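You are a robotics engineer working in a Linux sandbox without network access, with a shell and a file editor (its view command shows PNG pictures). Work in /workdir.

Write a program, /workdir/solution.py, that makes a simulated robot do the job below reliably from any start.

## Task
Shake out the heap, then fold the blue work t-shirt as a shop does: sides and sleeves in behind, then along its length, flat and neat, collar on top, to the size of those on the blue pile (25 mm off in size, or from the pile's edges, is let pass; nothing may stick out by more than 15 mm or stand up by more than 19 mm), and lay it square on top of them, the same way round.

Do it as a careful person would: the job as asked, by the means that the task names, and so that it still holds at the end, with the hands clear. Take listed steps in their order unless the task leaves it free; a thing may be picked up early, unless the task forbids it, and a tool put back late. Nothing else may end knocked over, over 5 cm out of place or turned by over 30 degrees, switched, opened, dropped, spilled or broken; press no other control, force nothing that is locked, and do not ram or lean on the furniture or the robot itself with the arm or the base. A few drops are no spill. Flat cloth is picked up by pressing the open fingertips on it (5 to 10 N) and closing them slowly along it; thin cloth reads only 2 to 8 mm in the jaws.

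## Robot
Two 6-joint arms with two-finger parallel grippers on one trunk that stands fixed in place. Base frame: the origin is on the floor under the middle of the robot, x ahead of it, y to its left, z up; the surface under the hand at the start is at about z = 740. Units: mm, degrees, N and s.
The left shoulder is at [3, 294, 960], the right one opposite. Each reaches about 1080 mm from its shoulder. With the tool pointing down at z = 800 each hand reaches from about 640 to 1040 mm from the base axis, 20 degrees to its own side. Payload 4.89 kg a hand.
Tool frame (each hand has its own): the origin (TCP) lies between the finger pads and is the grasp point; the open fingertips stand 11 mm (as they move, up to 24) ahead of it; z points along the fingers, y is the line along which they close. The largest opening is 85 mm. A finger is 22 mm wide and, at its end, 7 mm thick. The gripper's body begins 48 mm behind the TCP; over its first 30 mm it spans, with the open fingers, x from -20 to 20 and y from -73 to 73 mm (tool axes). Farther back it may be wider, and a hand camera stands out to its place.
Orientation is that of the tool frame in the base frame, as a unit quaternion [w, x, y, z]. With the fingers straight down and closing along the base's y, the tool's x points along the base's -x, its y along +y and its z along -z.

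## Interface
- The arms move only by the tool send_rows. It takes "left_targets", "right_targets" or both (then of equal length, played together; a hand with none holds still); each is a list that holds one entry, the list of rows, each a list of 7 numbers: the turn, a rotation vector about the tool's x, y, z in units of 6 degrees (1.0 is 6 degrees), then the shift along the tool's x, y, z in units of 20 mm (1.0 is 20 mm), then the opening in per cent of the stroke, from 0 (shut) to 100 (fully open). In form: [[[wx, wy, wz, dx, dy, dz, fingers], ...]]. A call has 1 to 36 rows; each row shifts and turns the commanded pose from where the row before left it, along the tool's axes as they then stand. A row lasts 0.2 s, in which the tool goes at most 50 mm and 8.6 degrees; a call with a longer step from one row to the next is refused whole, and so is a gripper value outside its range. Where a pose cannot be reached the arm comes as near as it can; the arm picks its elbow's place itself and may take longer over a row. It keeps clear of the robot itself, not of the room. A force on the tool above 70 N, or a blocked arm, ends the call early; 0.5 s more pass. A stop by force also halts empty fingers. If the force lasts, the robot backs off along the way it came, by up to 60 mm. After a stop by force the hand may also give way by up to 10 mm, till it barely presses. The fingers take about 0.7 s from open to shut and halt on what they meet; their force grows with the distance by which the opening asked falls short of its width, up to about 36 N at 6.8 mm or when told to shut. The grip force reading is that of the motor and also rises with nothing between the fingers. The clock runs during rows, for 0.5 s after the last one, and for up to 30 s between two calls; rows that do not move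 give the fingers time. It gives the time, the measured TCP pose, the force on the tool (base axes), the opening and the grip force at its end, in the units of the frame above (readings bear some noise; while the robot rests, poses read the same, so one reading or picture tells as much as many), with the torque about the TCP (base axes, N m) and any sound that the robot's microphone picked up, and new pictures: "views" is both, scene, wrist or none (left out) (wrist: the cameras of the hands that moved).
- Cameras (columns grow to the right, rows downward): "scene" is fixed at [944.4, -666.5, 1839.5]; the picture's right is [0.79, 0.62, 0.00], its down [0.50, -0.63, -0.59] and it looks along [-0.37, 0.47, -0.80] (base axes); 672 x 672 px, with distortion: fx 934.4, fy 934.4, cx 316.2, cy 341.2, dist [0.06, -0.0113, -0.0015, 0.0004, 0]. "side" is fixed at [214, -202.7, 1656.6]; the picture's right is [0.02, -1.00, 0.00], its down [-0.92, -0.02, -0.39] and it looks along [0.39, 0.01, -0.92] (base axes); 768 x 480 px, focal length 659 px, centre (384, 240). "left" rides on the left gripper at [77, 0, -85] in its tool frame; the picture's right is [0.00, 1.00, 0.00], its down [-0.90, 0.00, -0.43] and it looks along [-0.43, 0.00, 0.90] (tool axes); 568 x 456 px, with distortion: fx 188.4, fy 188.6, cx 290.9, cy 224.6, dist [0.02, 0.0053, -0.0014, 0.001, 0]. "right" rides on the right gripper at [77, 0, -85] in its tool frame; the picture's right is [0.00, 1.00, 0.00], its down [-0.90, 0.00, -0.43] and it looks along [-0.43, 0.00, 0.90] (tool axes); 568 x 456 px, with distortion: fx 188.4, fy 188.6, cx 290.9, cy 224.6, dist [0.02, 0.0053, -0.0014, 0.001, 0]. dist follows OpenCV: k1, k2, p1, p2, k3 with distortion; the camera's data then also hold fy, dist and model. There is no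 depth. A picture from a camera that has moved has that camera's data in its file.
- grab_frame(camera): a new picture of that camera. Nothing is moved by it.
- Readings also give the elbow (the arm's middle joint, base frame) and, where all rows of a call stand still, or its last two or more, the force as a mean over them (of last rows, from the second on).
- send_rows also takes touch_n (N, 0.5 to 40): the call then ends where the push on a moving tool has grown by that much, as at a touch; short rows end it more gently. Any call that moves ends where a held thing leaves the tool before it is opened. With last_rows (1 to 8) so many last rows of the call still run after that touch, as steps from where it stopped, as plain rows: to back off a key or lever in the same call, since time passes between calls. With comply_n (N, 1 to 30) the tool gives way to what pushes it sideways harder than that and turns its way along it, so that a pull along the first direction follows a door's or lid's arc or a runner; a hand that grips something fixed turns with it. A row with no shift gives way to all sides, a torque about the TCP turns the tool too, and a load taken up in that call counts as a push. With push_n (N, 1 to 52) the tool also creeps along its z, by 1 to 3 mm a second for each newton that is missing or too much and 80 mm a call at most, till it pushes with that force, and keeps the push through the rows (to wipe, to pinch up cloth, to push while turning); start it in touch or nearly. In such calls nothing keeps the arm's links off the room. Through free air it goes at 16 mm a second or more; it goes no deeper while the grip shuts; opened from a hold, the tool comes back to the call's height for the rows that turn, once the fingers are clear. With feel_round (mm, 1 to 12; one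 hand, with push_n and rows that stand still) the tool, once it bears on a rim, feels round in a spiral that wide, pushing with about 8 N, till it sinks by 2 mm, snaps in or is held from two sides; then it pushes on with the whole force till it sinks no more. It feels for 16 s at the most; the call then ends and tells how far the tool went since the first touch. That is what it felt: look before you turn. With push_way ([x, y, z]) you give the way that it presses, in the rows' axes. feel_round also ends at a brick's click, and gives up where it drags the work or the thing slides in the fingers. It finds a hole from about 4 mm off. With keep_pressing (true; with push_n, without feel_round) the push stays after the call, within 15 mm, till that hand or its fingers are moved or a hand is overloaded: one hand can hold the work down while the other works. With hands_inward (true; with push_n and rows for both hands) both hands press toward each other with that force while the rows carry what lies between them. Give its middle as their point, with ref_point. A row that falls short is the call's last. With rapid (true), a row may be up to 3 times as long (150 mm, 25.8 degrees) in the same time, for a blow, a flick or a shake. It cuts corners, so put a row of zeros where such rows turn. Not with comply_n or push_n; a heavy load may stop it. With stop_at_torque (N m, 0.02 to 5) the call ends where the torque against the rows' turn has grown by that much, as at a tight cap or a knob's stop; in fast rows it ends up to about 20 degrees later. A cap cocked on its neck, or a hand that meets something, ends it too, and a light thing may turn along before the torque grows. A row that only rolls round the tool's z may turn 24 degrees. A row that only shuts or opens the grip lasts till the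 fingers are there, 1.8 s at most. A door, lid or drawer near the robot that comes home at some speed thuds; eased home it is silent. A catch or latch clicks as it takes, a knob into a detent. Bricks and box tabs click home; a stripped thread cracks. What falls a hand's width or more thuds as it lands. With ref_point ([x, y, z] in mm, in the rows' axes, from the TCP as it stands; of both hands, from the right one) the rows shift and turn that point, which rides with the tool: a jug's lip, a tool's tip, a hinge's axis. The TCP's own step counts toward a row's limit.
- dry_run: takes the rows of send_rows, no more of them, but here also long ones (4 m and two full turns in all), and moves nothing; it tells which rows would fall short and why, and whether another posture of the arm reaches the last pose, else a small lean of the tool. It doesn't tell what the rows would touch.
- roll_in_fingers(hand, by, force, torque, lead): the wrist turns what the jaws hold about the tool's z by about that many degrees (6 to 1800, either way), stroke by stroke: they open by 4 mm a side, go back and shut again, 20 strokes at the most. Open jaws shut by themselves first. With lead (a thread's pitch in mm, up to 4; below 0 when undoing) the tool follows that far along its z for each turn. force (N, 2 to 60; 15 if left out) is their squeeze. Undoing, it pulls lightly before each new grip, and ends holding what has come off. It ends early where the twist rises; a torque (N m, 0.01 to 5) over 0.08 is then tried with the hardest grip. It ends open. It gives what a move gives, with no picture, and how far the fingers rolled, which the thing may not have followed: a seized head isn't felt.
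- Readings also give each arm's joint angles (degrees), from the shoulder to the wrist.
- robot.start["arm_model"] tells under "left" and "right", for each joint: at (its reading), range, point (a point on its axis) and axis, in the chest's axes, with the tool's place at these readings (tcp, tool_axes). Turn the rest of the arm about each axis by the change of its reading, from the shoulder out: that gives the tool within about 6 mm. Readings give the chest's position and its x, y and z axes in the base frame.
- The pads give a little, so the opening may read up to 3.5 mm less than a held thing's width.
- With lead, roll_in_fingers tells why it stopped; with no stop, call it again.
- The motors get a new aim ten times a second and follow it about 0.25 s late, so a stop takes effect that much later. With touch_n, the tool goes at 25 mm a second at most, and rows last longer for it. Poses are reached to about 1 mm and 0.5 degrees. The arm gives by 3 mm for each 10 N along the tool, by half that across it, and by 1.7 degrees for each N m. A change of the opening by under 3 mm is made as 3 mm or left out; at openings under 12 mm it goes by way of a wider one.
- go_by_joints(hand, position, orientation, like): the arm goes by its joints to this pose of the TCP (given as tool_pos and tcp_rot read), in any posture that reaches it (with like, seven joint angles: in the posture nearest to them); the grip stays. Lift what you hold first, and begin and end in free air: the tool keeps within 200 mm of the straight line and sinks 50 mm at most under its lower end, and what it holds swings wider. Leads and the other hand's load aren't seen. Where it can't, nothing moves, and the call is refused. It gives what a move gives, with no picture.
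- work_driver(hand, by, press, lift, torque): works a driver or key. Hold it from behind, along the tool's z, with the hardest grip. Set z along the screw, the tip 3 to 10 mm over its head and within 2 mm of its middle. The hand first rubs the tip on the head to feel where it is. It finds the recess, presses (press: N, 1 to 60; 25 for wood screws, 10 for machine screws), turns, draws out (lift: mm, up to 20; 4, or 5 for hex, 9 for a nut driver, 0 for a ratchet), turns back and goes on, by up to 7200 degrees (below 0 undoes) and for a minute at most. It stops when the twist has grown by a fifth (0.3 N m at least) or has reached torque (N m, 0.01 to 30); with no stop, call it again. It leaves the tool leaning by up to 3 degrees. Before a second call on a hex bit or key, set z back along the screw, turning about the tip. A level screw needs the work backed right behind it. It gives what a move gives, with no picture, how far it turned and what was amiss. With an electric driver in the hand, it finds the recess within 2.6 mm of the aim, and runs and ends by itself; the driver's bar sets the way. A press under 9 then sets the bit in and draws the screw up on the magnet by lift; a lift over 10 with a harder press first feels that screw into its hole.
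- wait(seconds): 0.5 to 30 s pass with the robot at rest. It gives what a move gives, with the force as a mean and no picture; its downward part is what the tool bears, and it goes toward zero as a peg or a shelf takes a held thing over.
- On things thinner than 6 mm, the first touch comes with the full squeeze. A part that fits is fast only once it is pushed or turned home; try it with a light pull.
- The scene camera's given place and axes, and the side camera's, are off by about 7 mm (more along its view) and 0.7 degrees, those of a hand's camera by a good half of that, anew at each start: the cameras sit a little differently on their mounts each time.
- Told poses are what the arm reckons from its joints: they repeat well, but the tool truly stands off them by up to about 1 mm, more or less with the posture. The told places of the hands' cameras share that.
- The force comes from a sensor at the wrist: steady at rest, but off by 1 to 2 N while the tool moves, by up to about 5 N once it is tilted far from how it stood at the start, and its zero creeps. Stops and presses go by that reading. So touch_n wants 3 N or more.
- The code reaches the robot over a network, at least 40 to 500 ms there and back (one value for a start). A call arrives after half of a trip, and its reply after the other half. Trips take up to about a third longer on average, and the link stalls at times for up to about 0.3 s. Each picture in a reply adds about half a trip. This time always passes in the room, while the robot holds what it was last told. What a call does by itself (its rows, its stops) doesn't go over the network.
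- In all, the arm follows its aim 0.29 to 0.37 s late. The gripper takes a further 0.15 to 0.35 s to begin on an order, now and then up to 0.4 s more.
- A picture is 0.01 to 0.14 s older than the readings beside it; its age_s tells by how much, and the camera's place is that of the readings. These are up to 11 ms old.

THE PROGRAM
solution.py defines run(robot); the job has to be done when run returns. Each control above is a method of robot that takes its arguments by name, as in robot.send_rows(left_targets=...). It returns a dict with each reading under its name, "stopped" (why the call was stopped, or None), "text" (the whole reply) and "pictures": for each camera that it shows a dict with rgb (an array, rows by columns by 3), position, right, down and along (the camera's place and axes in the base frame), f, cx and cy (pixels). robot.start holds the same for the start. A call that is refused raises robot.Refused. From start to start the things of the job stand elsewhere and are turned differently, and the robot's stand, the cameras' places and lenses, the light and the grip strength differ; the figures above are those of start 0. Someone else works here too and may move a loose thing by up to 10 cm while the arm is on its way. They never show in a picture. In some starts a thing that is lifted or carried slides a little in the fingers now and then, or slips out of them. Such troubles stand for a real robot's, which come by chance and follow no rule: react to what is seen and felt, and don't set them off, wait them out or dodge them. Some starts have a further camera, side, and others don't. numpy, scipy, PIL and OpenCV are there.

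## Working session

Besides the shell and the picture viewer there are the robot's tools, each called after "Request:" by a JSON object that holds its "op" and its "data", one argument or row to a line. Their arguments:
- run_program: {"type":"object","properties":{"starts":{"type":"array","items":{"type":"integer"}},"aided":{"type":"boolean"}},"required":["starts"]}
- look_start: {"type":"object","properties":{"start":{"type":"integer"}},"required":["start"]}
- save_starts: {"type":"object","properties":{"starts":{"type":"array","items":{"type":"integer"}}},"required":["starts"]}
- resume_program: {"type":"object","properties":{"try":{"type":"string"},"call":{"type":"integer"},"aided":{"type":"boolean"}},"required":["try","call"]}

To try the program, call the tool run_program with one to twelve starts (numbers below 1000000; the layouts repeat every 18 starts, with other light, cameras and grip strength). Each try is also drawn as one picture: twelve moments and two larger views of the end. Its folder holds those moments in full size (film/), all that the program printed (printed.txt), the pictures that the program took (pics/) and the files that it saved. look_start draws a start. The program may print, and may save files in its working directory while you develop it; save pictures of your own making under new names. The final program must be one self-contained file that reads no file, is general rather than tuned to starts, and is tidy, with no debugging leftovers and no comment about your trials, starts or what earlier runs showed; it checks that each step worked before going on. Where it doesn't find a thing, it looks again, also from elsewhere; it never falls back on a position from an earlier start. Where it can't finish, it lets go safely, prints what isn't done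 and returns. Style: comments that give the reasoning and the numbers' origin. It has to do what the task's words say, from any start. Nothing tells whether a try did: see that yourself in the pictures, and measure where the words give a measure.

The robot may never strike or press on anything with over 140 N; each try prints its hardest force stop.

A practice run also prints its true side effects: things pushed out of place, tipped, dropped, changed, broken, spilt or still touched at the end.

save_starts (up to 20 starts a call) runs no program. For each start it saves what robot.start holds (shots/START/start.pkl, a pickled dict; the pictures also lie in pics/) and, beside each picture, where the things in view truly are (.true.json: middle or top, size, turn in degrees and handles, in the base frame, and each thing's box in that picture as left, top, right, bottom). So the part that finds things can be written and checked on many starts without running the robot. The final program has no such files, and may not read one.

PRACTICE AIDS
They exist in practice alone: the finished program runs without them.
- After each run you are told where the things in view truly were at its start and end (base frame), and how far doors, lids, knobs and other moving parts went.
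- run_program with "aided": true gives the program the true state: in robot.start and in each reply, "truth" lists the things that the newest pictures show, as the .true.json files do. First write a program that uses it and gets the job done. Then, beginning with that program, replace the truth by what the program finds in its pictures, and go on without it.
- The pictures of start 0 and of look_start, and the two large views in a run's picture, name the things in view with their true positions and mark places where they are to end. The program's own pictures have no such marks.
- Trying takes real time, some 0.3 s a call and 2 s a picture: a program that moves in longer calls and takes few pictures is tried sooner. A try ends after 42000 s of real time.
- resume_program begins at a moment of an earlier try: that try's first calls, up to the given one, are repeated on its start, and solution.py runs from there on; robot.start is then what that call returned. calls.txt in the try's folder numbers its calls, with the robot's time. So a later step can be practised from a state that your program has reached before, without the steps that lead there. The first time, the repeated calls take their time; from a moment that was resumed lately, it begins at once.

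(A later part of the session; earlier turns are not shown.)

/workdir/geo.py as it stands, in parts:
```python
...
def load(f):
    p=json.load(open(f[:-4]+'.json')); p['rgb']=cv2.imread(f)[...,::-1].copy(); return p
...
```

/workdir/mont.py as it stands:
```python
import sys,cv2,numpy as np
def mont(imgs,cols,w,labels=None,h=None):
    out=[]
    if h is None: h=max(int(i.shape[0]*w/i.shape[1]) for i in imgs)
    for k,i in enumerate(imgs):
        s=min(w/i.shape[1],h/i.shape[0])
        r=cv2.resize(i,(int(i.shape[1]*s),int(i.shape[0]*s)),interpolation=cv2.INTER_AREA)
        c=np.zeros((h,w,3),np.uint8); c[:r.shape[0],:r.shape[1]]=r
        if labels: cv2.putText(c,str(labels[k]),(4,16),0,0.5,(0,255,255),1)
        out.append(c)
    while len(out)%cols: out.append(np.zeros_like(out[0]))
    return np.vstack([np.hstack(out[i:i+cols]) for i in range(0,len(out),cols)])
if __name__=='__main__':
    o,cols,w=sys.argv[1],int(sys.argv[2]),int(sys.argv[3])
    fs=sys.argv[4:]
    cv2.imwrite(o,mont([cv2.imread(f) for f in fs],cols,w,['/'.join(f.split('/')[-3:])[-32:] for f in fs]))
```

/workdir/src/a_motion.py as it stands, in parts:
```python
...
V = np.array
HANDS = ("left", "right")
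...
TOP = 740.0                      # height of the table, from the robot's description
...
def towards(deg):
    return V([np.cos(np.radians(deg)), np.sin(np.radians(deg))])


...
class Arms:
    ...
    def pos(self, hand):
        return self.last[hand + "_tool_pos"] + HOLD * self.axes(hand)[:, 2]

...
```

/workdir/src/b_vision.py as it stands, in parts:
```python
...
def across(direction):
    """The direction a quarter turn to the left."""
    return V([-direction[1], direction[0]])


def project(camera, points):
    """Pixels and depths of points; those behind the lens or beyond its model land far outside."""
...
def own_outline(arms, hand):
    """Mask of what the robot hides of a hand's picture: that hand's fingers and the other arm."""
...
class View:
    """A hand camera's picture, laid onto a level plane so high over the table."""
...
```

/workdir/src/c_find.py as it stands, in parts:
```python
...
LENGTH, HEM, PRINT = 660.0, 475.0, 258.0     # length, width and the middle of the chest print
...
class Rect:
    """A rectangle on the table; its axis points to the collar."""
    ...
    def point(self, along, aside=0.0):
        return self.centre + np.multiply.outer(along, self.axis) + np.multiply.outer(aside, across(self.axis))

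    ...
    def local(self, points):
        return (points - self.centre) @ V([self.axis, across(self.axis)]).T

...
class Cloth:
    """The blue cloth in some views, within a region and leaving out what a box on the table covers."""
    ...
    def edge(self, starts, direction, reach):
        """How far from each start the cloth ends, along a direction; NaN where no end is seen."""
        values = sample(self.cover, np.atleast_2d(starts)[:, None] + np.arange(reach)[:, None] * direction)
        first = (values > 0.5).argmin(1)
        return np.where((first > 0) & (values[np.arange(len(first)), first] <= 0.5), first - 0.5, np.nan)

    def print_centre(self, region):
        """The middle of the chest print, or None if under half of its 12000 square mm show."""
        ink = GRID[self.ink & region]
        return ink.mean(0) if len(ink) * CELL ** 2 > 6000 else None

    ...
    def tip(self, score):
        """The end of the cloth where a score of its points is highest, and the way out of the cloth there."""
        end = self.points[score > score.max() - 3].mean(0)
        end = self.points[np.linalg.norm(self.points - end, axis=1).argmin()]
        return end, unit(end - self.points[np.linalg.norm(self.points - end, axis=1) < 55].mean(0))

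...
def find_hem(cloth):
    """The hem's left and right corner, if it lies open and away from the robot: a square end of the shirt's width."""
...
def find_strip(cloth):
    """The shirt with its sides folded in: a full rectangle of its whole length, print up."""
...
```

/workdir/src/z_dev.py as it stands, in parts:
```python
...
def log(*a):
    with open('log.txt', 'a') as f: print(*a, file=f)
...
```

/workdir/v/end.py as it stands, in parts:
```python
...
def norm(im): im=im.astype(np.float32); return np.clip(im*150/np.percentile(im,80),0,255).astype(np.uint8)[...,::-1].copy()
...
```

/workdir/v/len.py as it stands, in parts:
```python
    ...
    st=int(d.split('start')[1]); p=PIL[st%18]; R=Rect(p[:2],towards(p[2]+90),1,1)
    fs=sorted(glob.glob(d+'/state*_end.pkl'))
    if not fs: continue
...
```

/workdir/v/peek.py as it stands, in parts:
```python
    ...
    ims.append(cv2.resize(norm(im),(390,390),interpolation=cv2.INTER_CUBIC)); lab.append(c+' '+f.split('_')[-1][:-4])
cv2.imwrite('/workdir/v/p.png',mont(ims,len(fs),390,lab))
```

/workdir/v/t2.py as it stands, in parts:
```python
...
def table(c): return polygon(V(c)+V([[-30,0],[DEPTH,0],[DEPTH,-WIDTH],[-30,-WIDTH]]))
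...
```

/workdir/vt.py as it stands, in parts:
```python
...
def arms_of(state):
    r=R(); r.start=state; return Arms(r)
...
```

View /workdir/v/e.png

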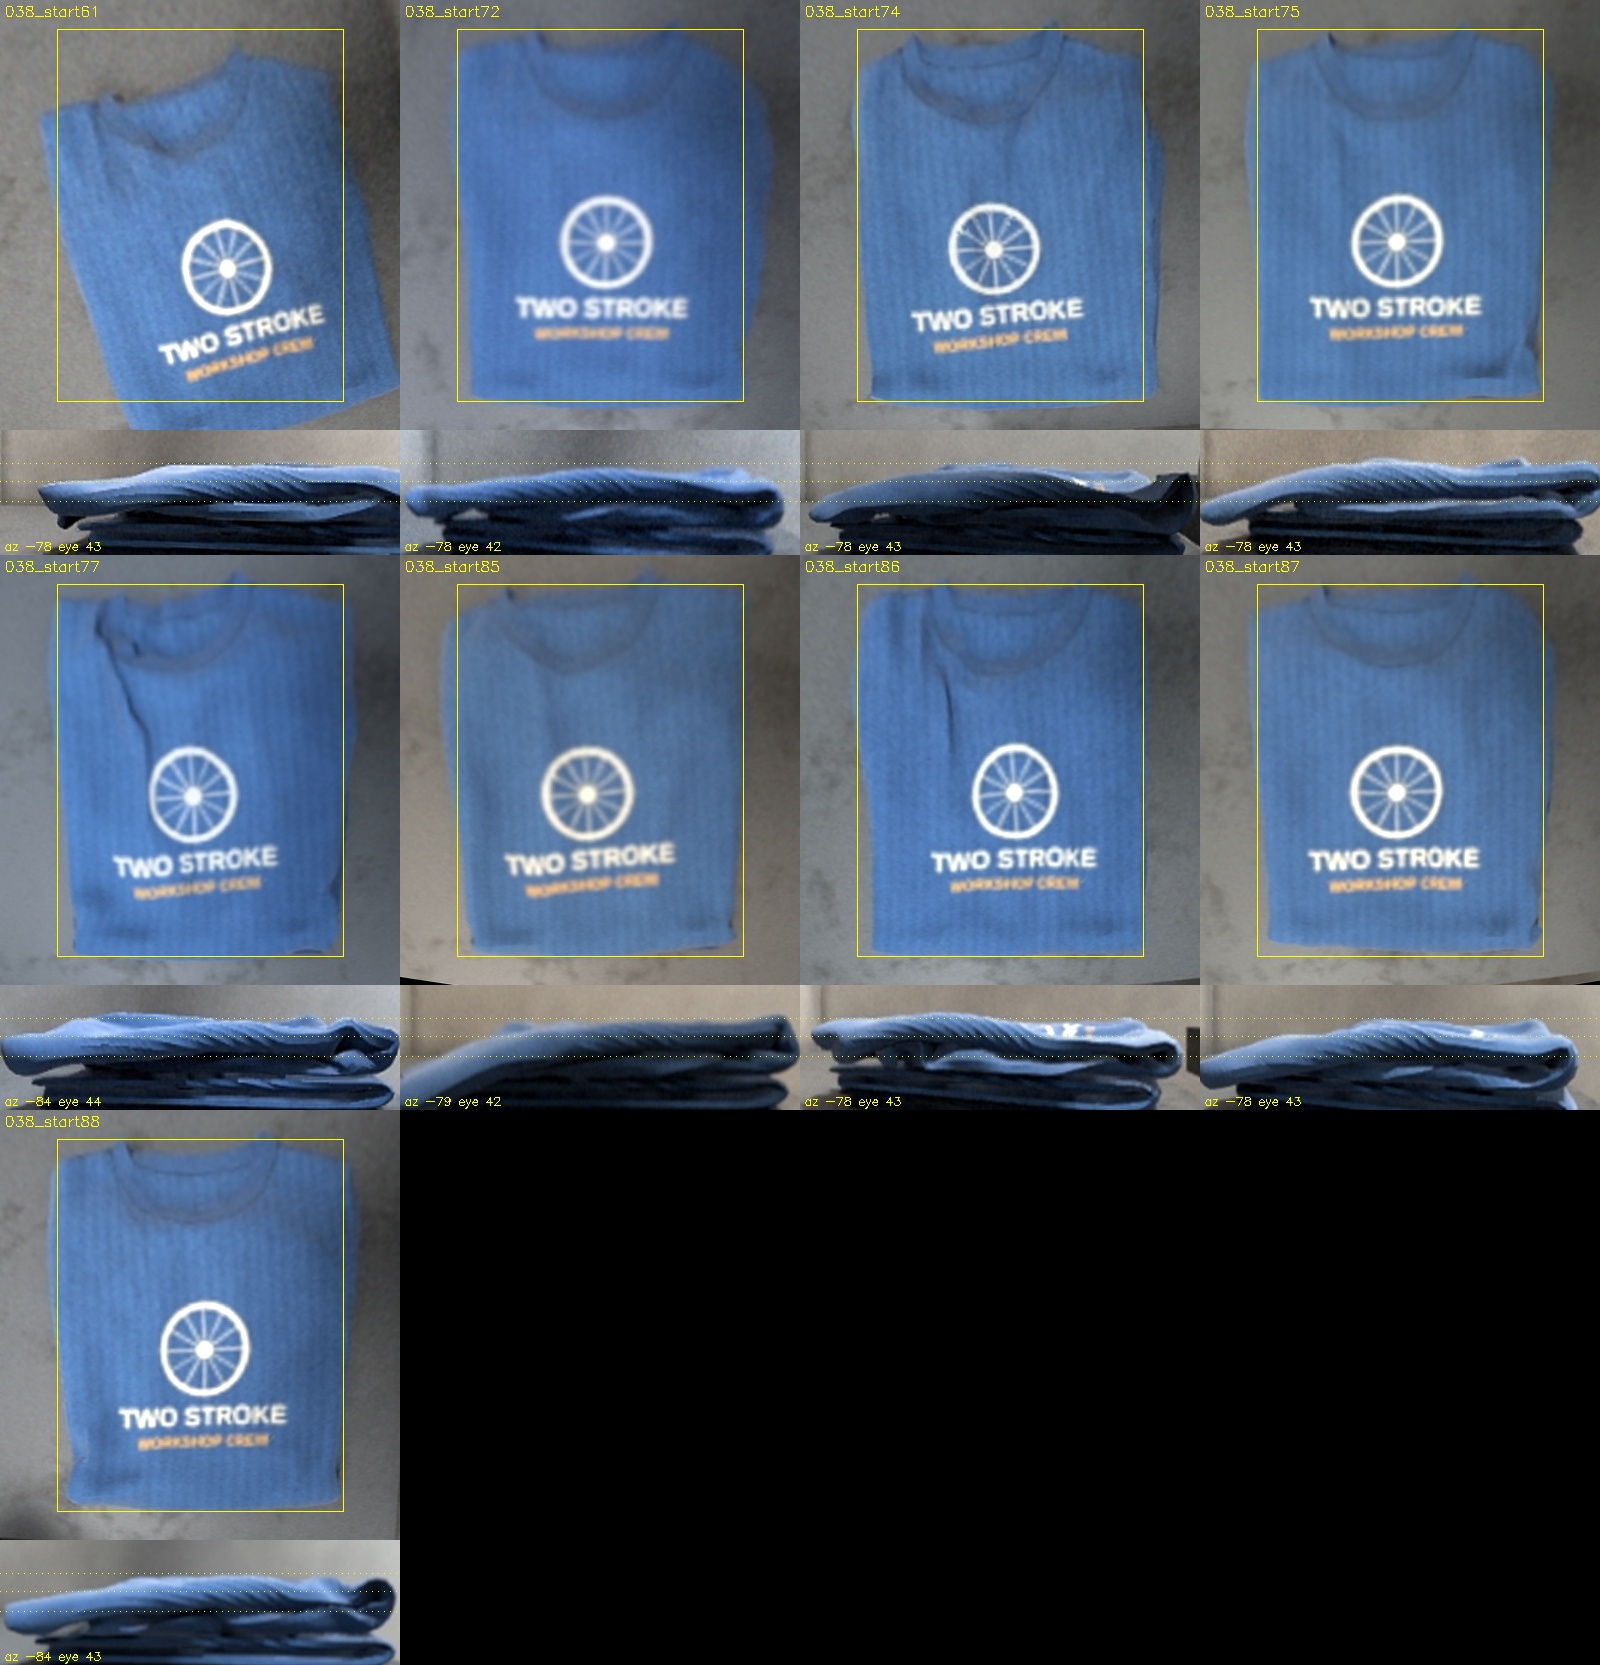

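```bash
cd /workdir && cat v/strip.py vt.py | head -70
```

```text
# usage: strip.py runs : the strip and the last fold's pinch, hang and end, across the strip (+ = left hand's side)
import sys,os,re; sys.path.insert(0,'/workdir')
from vt import *
from v.t2 import table,PIL
for d in sorted(sum([glob.glob(f'/workdir/runs/{r}_start*') for r in sys.argv[1].split(',')],[]),key=lambda d:(d.split('/')[-1][:3],int(d.split('start')[1]))):
    L=open(d+'/log.txt').read()
    if '===== fold_length' not in L: continue
    pre,post=L.split('===== fold_length')[:2]; n=int(re.findall(r'OVERVIEW (\d+)',pre)[-1])
    if 'PINCH' not in post: continue
    last,corner,pile=pickle.load(open(f'{d}/state{n:02d}_over.pkl','rb')); A=arms_of(last); p=Rect(**pile)
    c=Cloth([View(last['pictures'][h],own_outline(A,h),3) for h in HANDS],table(corner),p); s=find_strip(c)
    o=[o for o in last['truth'] if 'work' in o['name']][0]; lat=lambda q: s.local(V(q)[...,:2])[...,1]
    post=post[post.index('PINCH'):]
    num=lambda t: V([float(x) for x in re.findall(r'-?\d+\.?\d*',t)])
    H={h:[(num(m[0]),float(m[1])) for m in re.findall(h+r' \[([^\]]*)\] err.* w (\S+)',post)] for h in HANDS}
    T=[(num(a).reshape(4,3),num(b)) for a,b in re.findall(r'truth (\[\[.*\]\]) neck (\[[^\]]*\])',post)]
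    pin=[lat(H[h][0][0][:2]+corner) for h in HANDS]
    msg=f"{d[14:]:12s} W{s.width:.0f} print{lat(c.print_centre(c.mask)):+.0f} neck{lat(o['neck']):+.0f} hem {lat(o['own_corners'][0]):+.0f} {lat(o['own_corners'][1]):+.0f} pinch {pin[0]:+.0f} {pin[1]:+.0f} w {H['left'][1][1]} {H['right'][1][1]}"
    k=[i for i,q in enumerate(H['left']) if q[0][2]>300]
    if k:
        i=k[0]; l,r=H['left'][i][0],H['right'][i][0]; G=Rect((l+r)[:2]/2,-across(unit((l-r)[:2])),0,0)
        msg+=f" | hang w {H['left'][i][1]} {H['right'][i][1]} neck {G.local(T[i][1][:2]).round()} hem {G.local(T[i][0][:2,:2])[:,1].round()} sl {G.local(T[i][0][2:,:2])[:,1].round()}"
    print(msg)
import sys,pickle,json,glob
sys.path.insert(0,'/workdir')
for f in ('a_motion','b_vision','c_find'): exec(open(f'/workdir/src/{f}.py').read())
from mont import mont
import geo
np.set_printoptions(precision=1,suppress=True,linewidth=170)
class R: pass
def arms_of(state):
    r=R(); r.start=state; return Arms(r)
def show(im):
    im=np.asarray(im)
    if im.ndim==2: im=np.dstack([im*255.]*3)
    return np.ascontiguousarray(np.clip(im,0,255).astype(np.uint8)[::-1,::-1,::-1])
def dot(im,xy,c=(255,255,0),r=3): cv2.circle(im,tuple(int(round(v)) for v in cell(xy)),r,c,-1)
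def line(im,pts,c=(255,255,0),closed=True): cv2.polylines(im,[np.round(cell(V(pts))).astype(np.int32)],closed,c,1)
def survey(i,n): return arms_of(pickle.load(open(glob.glob(f'/workdir/runs/01[78]_start{i}/{n}.pkl')[0],'rb')))
def crop(im,lo,hi):
    (c0,r0),(c1,r1)=cell(lo).astype(int),cell(hi).astype(int); return im[max(r0,0):r1,max(c0,0):c1]
def from_pics(prefix,op=48):
    import os
    st={'pictures':{}}
    M=V([[0,1,0],[-.9,0,-.43],[-.43,0,.9]])
    for h in HANDS:
        f=f'/workdir/runs/{prefix}_{h}.png'
        if os.path.exists(f):
            c=geo.load(f); st['pictures'][h]=c
            ax=Rotation.from_matrix(V([c['right'],c['down'],c['along']]).T@M)
            st[h+'_tool_pos']=V(c['position'])-ax.as_matrix()@V([77,0,-85]); st[h+'_tcp_rot']=np.roll(ax.as_quat(),1)
        else: st[h+'_tool_pos']=V([380,500,810.]); st[h+'_tcp_rot']=[0,0,1,0]
        st[h+'_gripper_width']=op
    return arms_of(st)
```

```bash
cd /workdir && cat > v/prof.py <<'E'
# usage: prof.py runs : left/right edge of the strip (from the print line) at places from the neck, and of the packet (from the pile's true middle)
import sys,os,re; sys.path.insert(0,'/workdir')
from vt import *
from v.t2 import table,PIL
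from v.end import norm
ims=[];lab=[];SS=[];PP=[]
for d in sorted(sum([glob.glob(f'/workdir/runs/{r}_start*') for r in sys.argv[1].split(',')],[]),key=lambda d:(d.split('/')[-1][:3],int(d.split('start')[1]))):
    L=open(d+'/log.txt').read(); st=int(d.split('start')[1])
    if '===== fold_length' not in L: continue
    pre,post=L.split('===== fold_length')[:2]; n=int(re.findall(r'OVERVIEW (\d+)',pre)[-1])
    last,corner,pile=pickle.load(open(f'{d}/state{n:02d}_over.pkl','rb')); A=arms_of(last); p=Rect(**pile)
    vs=[View(last['pictures'][h],own_outline(A,h),8) for h in HANDS]
    c=Cloth(vs,table(corner),p); s=find_strip(c)
    pl=s.point(LENGTH/2-V([50,120,200,290,380,470,560,630]))
    l,r=c.edge(pl,across(s.axis),220),c.edge(pl,-across(s.axis),220); pc=s.local(c.print_centre(c.mask))[1]
    msg=f"{d[14:]:12s} strip W {np.nan_to_num(l+r).astype(int)} pr{pc:+.0f}"; SS.append([l-pc,r+pc])
    u,w=np.mgrid[380:-380:-1.5,200:-200:-1.5]; P=np.dstack([s.point(u,w),np.full(u.shape,TOP+10)]); cam=last['pictures']['left']
    ims.append(norm(cv2.remap(cam['rgb'],project(cam,P)[0].astype(np.float32),None,cv2.INTER_CUBIC))); lab.append(str(st))
    fs=sorted(glob.glob(d+'/state*_end.pkl'))
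    if fs:
        last,corner,pile=pickle.load(open(fs[0],'rb')); A=arms_of(last); q=PIL[st%18]; R_=Rect(q[:2],towards(q[2]+90),1,1)
        if st%18==7: R_=Rect(**pile); R_=Rect(R_.point(13,5),R_.axis,1,1)
        c=Cloth([View(last['pictures']['right'],own_outline(A,'right'),52)],table(corner))
        pl=R_.point(V([135,90,30,-30,-90,-150])); l,r=c.edge(pl,across(R_.axis),220),c.edge(pl,-across(R_.axis),220)
        msg+=f" | L {np.nan_to_num(l).astype(int)} R {np.nan_to_num(r).astype(int)} max {np.nanmax(l)+np.nanmax(r):.0f}"
        if np.nanmax(l)+np.nanmax(r)<340: PP.append([l,r])
    print(msg)
print('strip L,R of print',np.nanmedian(SS,0).round().tolist()); print('packet',np.nanmedian(PP,0).round().tolist())
cv2.imwrite('/workdir/v/p.png',mont(ims,6,266,lab))
E
python v/prof.py 038
```

```text
038_start61  strip W [253 265 269 271 267 263 257 259] pr+2 | L [135 140 142 139 139 133] R [158 157 156 153 146 140] max 301
038_start72  strip W [266 272 266 268 272 271 268   0] pr+5 | L [145 148 143 135 132 130] R [147 166 170 164 155 143] max 319
038_start74  strip W [270 273 276 276 278 277 278 273] pr+13 | L [142 146 143 141 136 130] R [143 151 163 159 159 156] max 310
038_start75  strip W [263 268 269 275 274 270 266 269] pr+2 | L [148 153 150 146 143 143] R [150 150 148 143 140 136] max 304
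038_start77  strip W [256 260 257 264 259 266 271 273] pr+6 | L [148 150 145 138 132 125] R [151 150 154 147 143 139] max 305
038_start84  strip W [265 264 260 261 263 263 273 278] pr-13 | L [128 164 148 127 127 129] R [139 144 138 131 127 129] max 309
038_start85  strip W [262 263 263 265 265 263 261 271] pr+4 | L [155 159 155 147 138 134] R [145 145 145 142 137 131] max 305
038_start86  strip W [257 264 262 267 270 269 269 272] pr-7 | L [142 147 142 133 129 129] R [145 148 147 146 146 145] max 296
038_start87  strip W [265 278 275 267 269 269 267 268] pr+10 | L [151 149 147 141 136 132] R [144 154 153 149 142 137] max 306
038_start88  strip W [260 269 264 264 263 259 256 257] pr-2 | L [148 152 149 141 135 130] R [155 158 155 149 143 138] max 311
strip L,R of print [[134.0, 135.0, 130.0, 130.0, 130.0, 130.0, 131.0, 130.0], [129.0, 134.0, 137.0, 139.0, 136.0, 136.0, 133.0, 135.0]]
packet [[147.0, 150.0, 146.0, 140.0, 136.0, 130.0], [146.0, 151.0, 154.0, 148.0, 144.0, 139.0]]
```

View /workdir/v/p.png

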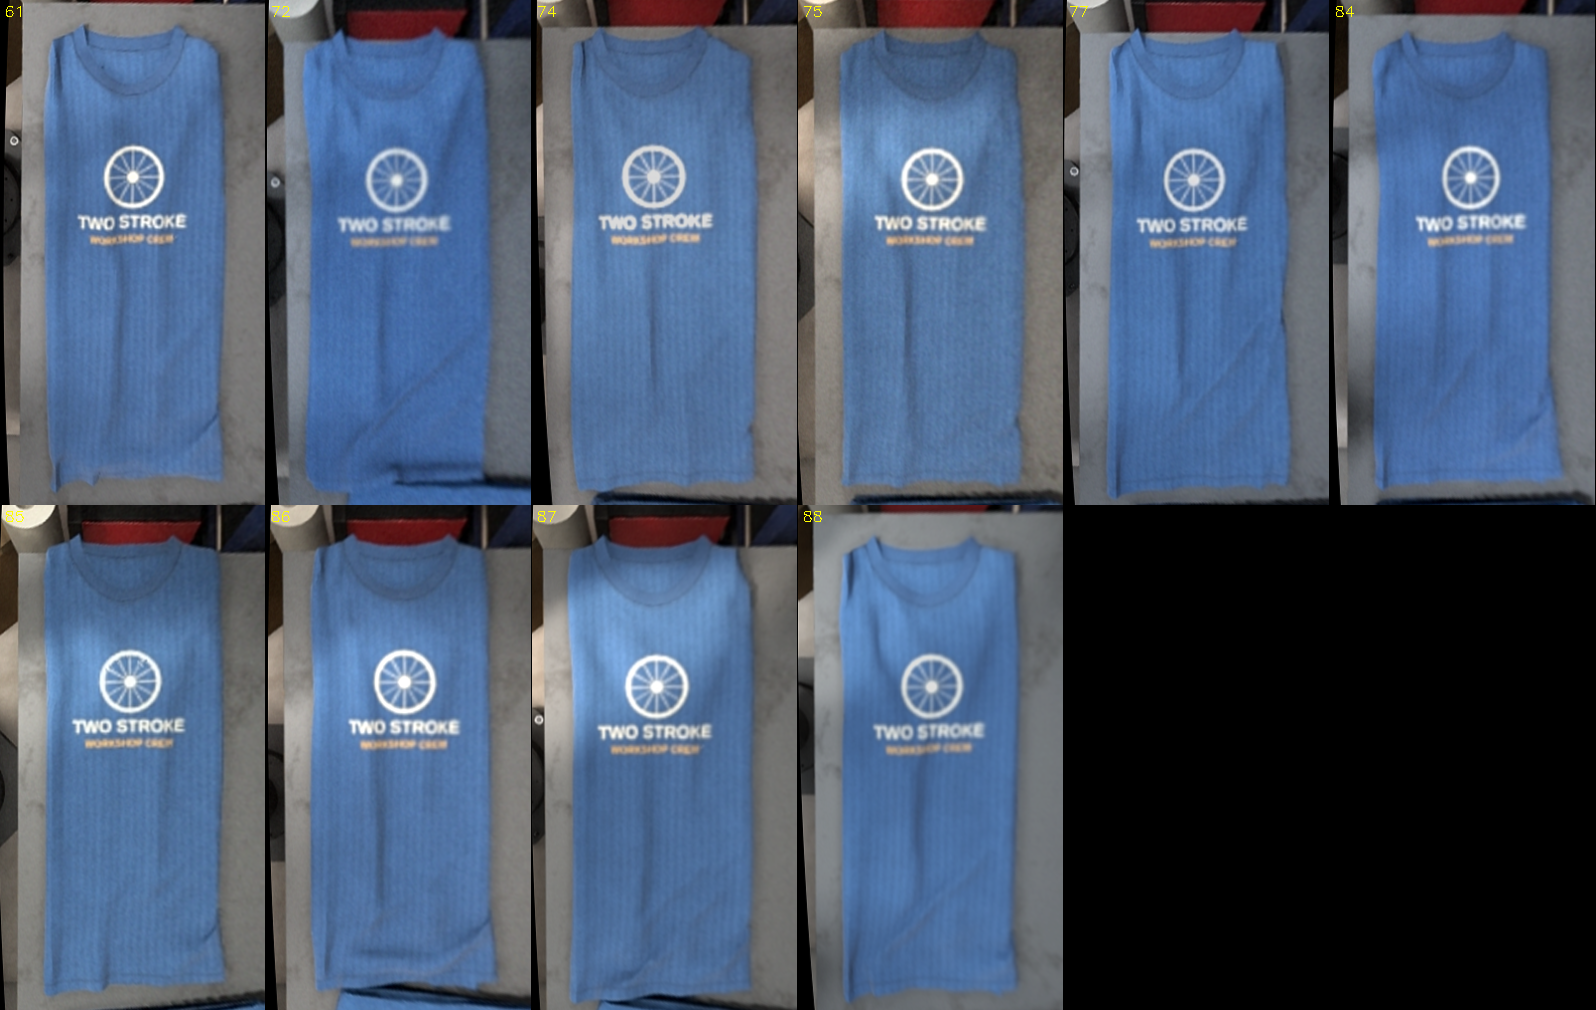

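```bash
cd /workdir && cat > v/hemchk.py <<'E'
import sys,os,re; sys.path.insert(0,'/workdir')
from vt import *
from v.t2 import table,PIL
for d in sorted(sum([glob.glob(f'/workdir/runs/{r}_start*') for r in sys.argv[1].split(',')],[])):
    out=[]
    for f in sorted(glob.glob(d+'/state*_loose.pkl')+glob.glob(d+'/state*_over.pkl'))[1:7]:
        last,corner,pile=pickle.load(open(f,'rb')); A=arms_of(last); p=Rect(**pile); loose='loose' in f
        c=Cloth([View(last['pictures'][h],own_outline(A,h),3) for h in (['right'] if loose else HANDS)],table(corner),p)
        if loose and A.pos('left')[2]>TOP+200: continue
        if c.area>270000: break
        ink=(c.ink&c.mask).sum()*4
        e=c.tip(c.points@towards(-20))[0]
        out.append(f"{'L' if loose else 'O'} A{c.area/1000:.0f} ink{ink/1000:.1f} {'HEM' if find_hem(c) else 'tip%.0f'%(A.pos('left')[1]-e[1])}")
    print(d[14:],' | '.join(out))
E
python v/hemchk.py 035,038
```

```text
035_start54 L A159 ink0.0 tip548 | L A174 ink0.0 HEM | O A198 ink0.0 HEM
035_start55 L A168 ink0.0 tip578 | L A201 ink0.0 HEM | O A219 ink0.0 HEM
035_start56 L A169 ink0.0 tip564 | L A207 ink0.0 HEM | O A226 ink0.0 HEM
035_start57 L A168 ink0.0 tip569 | L A190 ink0.0 HEM | O A219 ink0.0 HEM
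035_start58 L A219 ink6.8 HEM | O A246 ink10.0 HEM
035_start59 L A220 ink6.8 HEM | O A251 ink7.1 HEM
035_start60 L A213 ink6.5 HEM | O A243 ink8.6 HEM
035_start62 L A170 ink0.0 tip567 | L A199 ink0.0 HEM | O A233 ink0.0 HEM
035_start63 L A218 ink8.0 HEM | O A244 ink10.4 HEM
035_start65 L A213 ink6.7 HEM | O A234 ink7.6 HEM
035_start68 L A225 ink9.2 HEM | O A239 ink11.4 HEM
035_start71 L A133 ink0.0 tip566 | L A189 ink0.0 HEM | O A211 ink0.0 HEM
038_start61 O A39 ink0.6 tip318 | O A39 ink0.5 tip320 | L A187 ink0.0 tip535 | L A200 ink0.0 HEM | O A231 ink0.0 HEM
038_start72 L A149 ink0.0 tip540 | L A180 ink0.0 HEM | O A202 ink0.0 HEM
038_start73 L A173 ink0.0 tip586 | L A208 ink0.0 HEM | O A221 ink0.0 HEM
038_start74 L A220 ink6.9 HEM | O A246 ink10.5 HEM
038_start75 L A182 ink0.0 tip532 | L A201 ink0.0 HEM | O A223 ink0.0 HEM
038_start77 L A162 ink0.0 tip570 | L A208 ink0.0 HEM | O A231 ink0.0 HEM
038_start83 L A174 ink0.0 tip553 | L A204 ink0.0 HEM | O A229 ink0.0 HEM
038_start84 L A220 ink7.2 HEM | O A254 ink10.9 HEM
038_start85 L A179 ink0.0 tip556 | L A201 ink0.0 HEM | O A226 ink0.0 HEM
038_start86 L A216 ink8.3 HEM | O A233 ink10.9 HEM
038_start87 L A174 ink0.0 tip538 | L A200 ink0.0 HEM | O A224 ink0.0 HEM
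038_start88 L A180 ink0.0 tip571 | L A205 ink0.0 HEM | O A231 ink0.0 HEM
```

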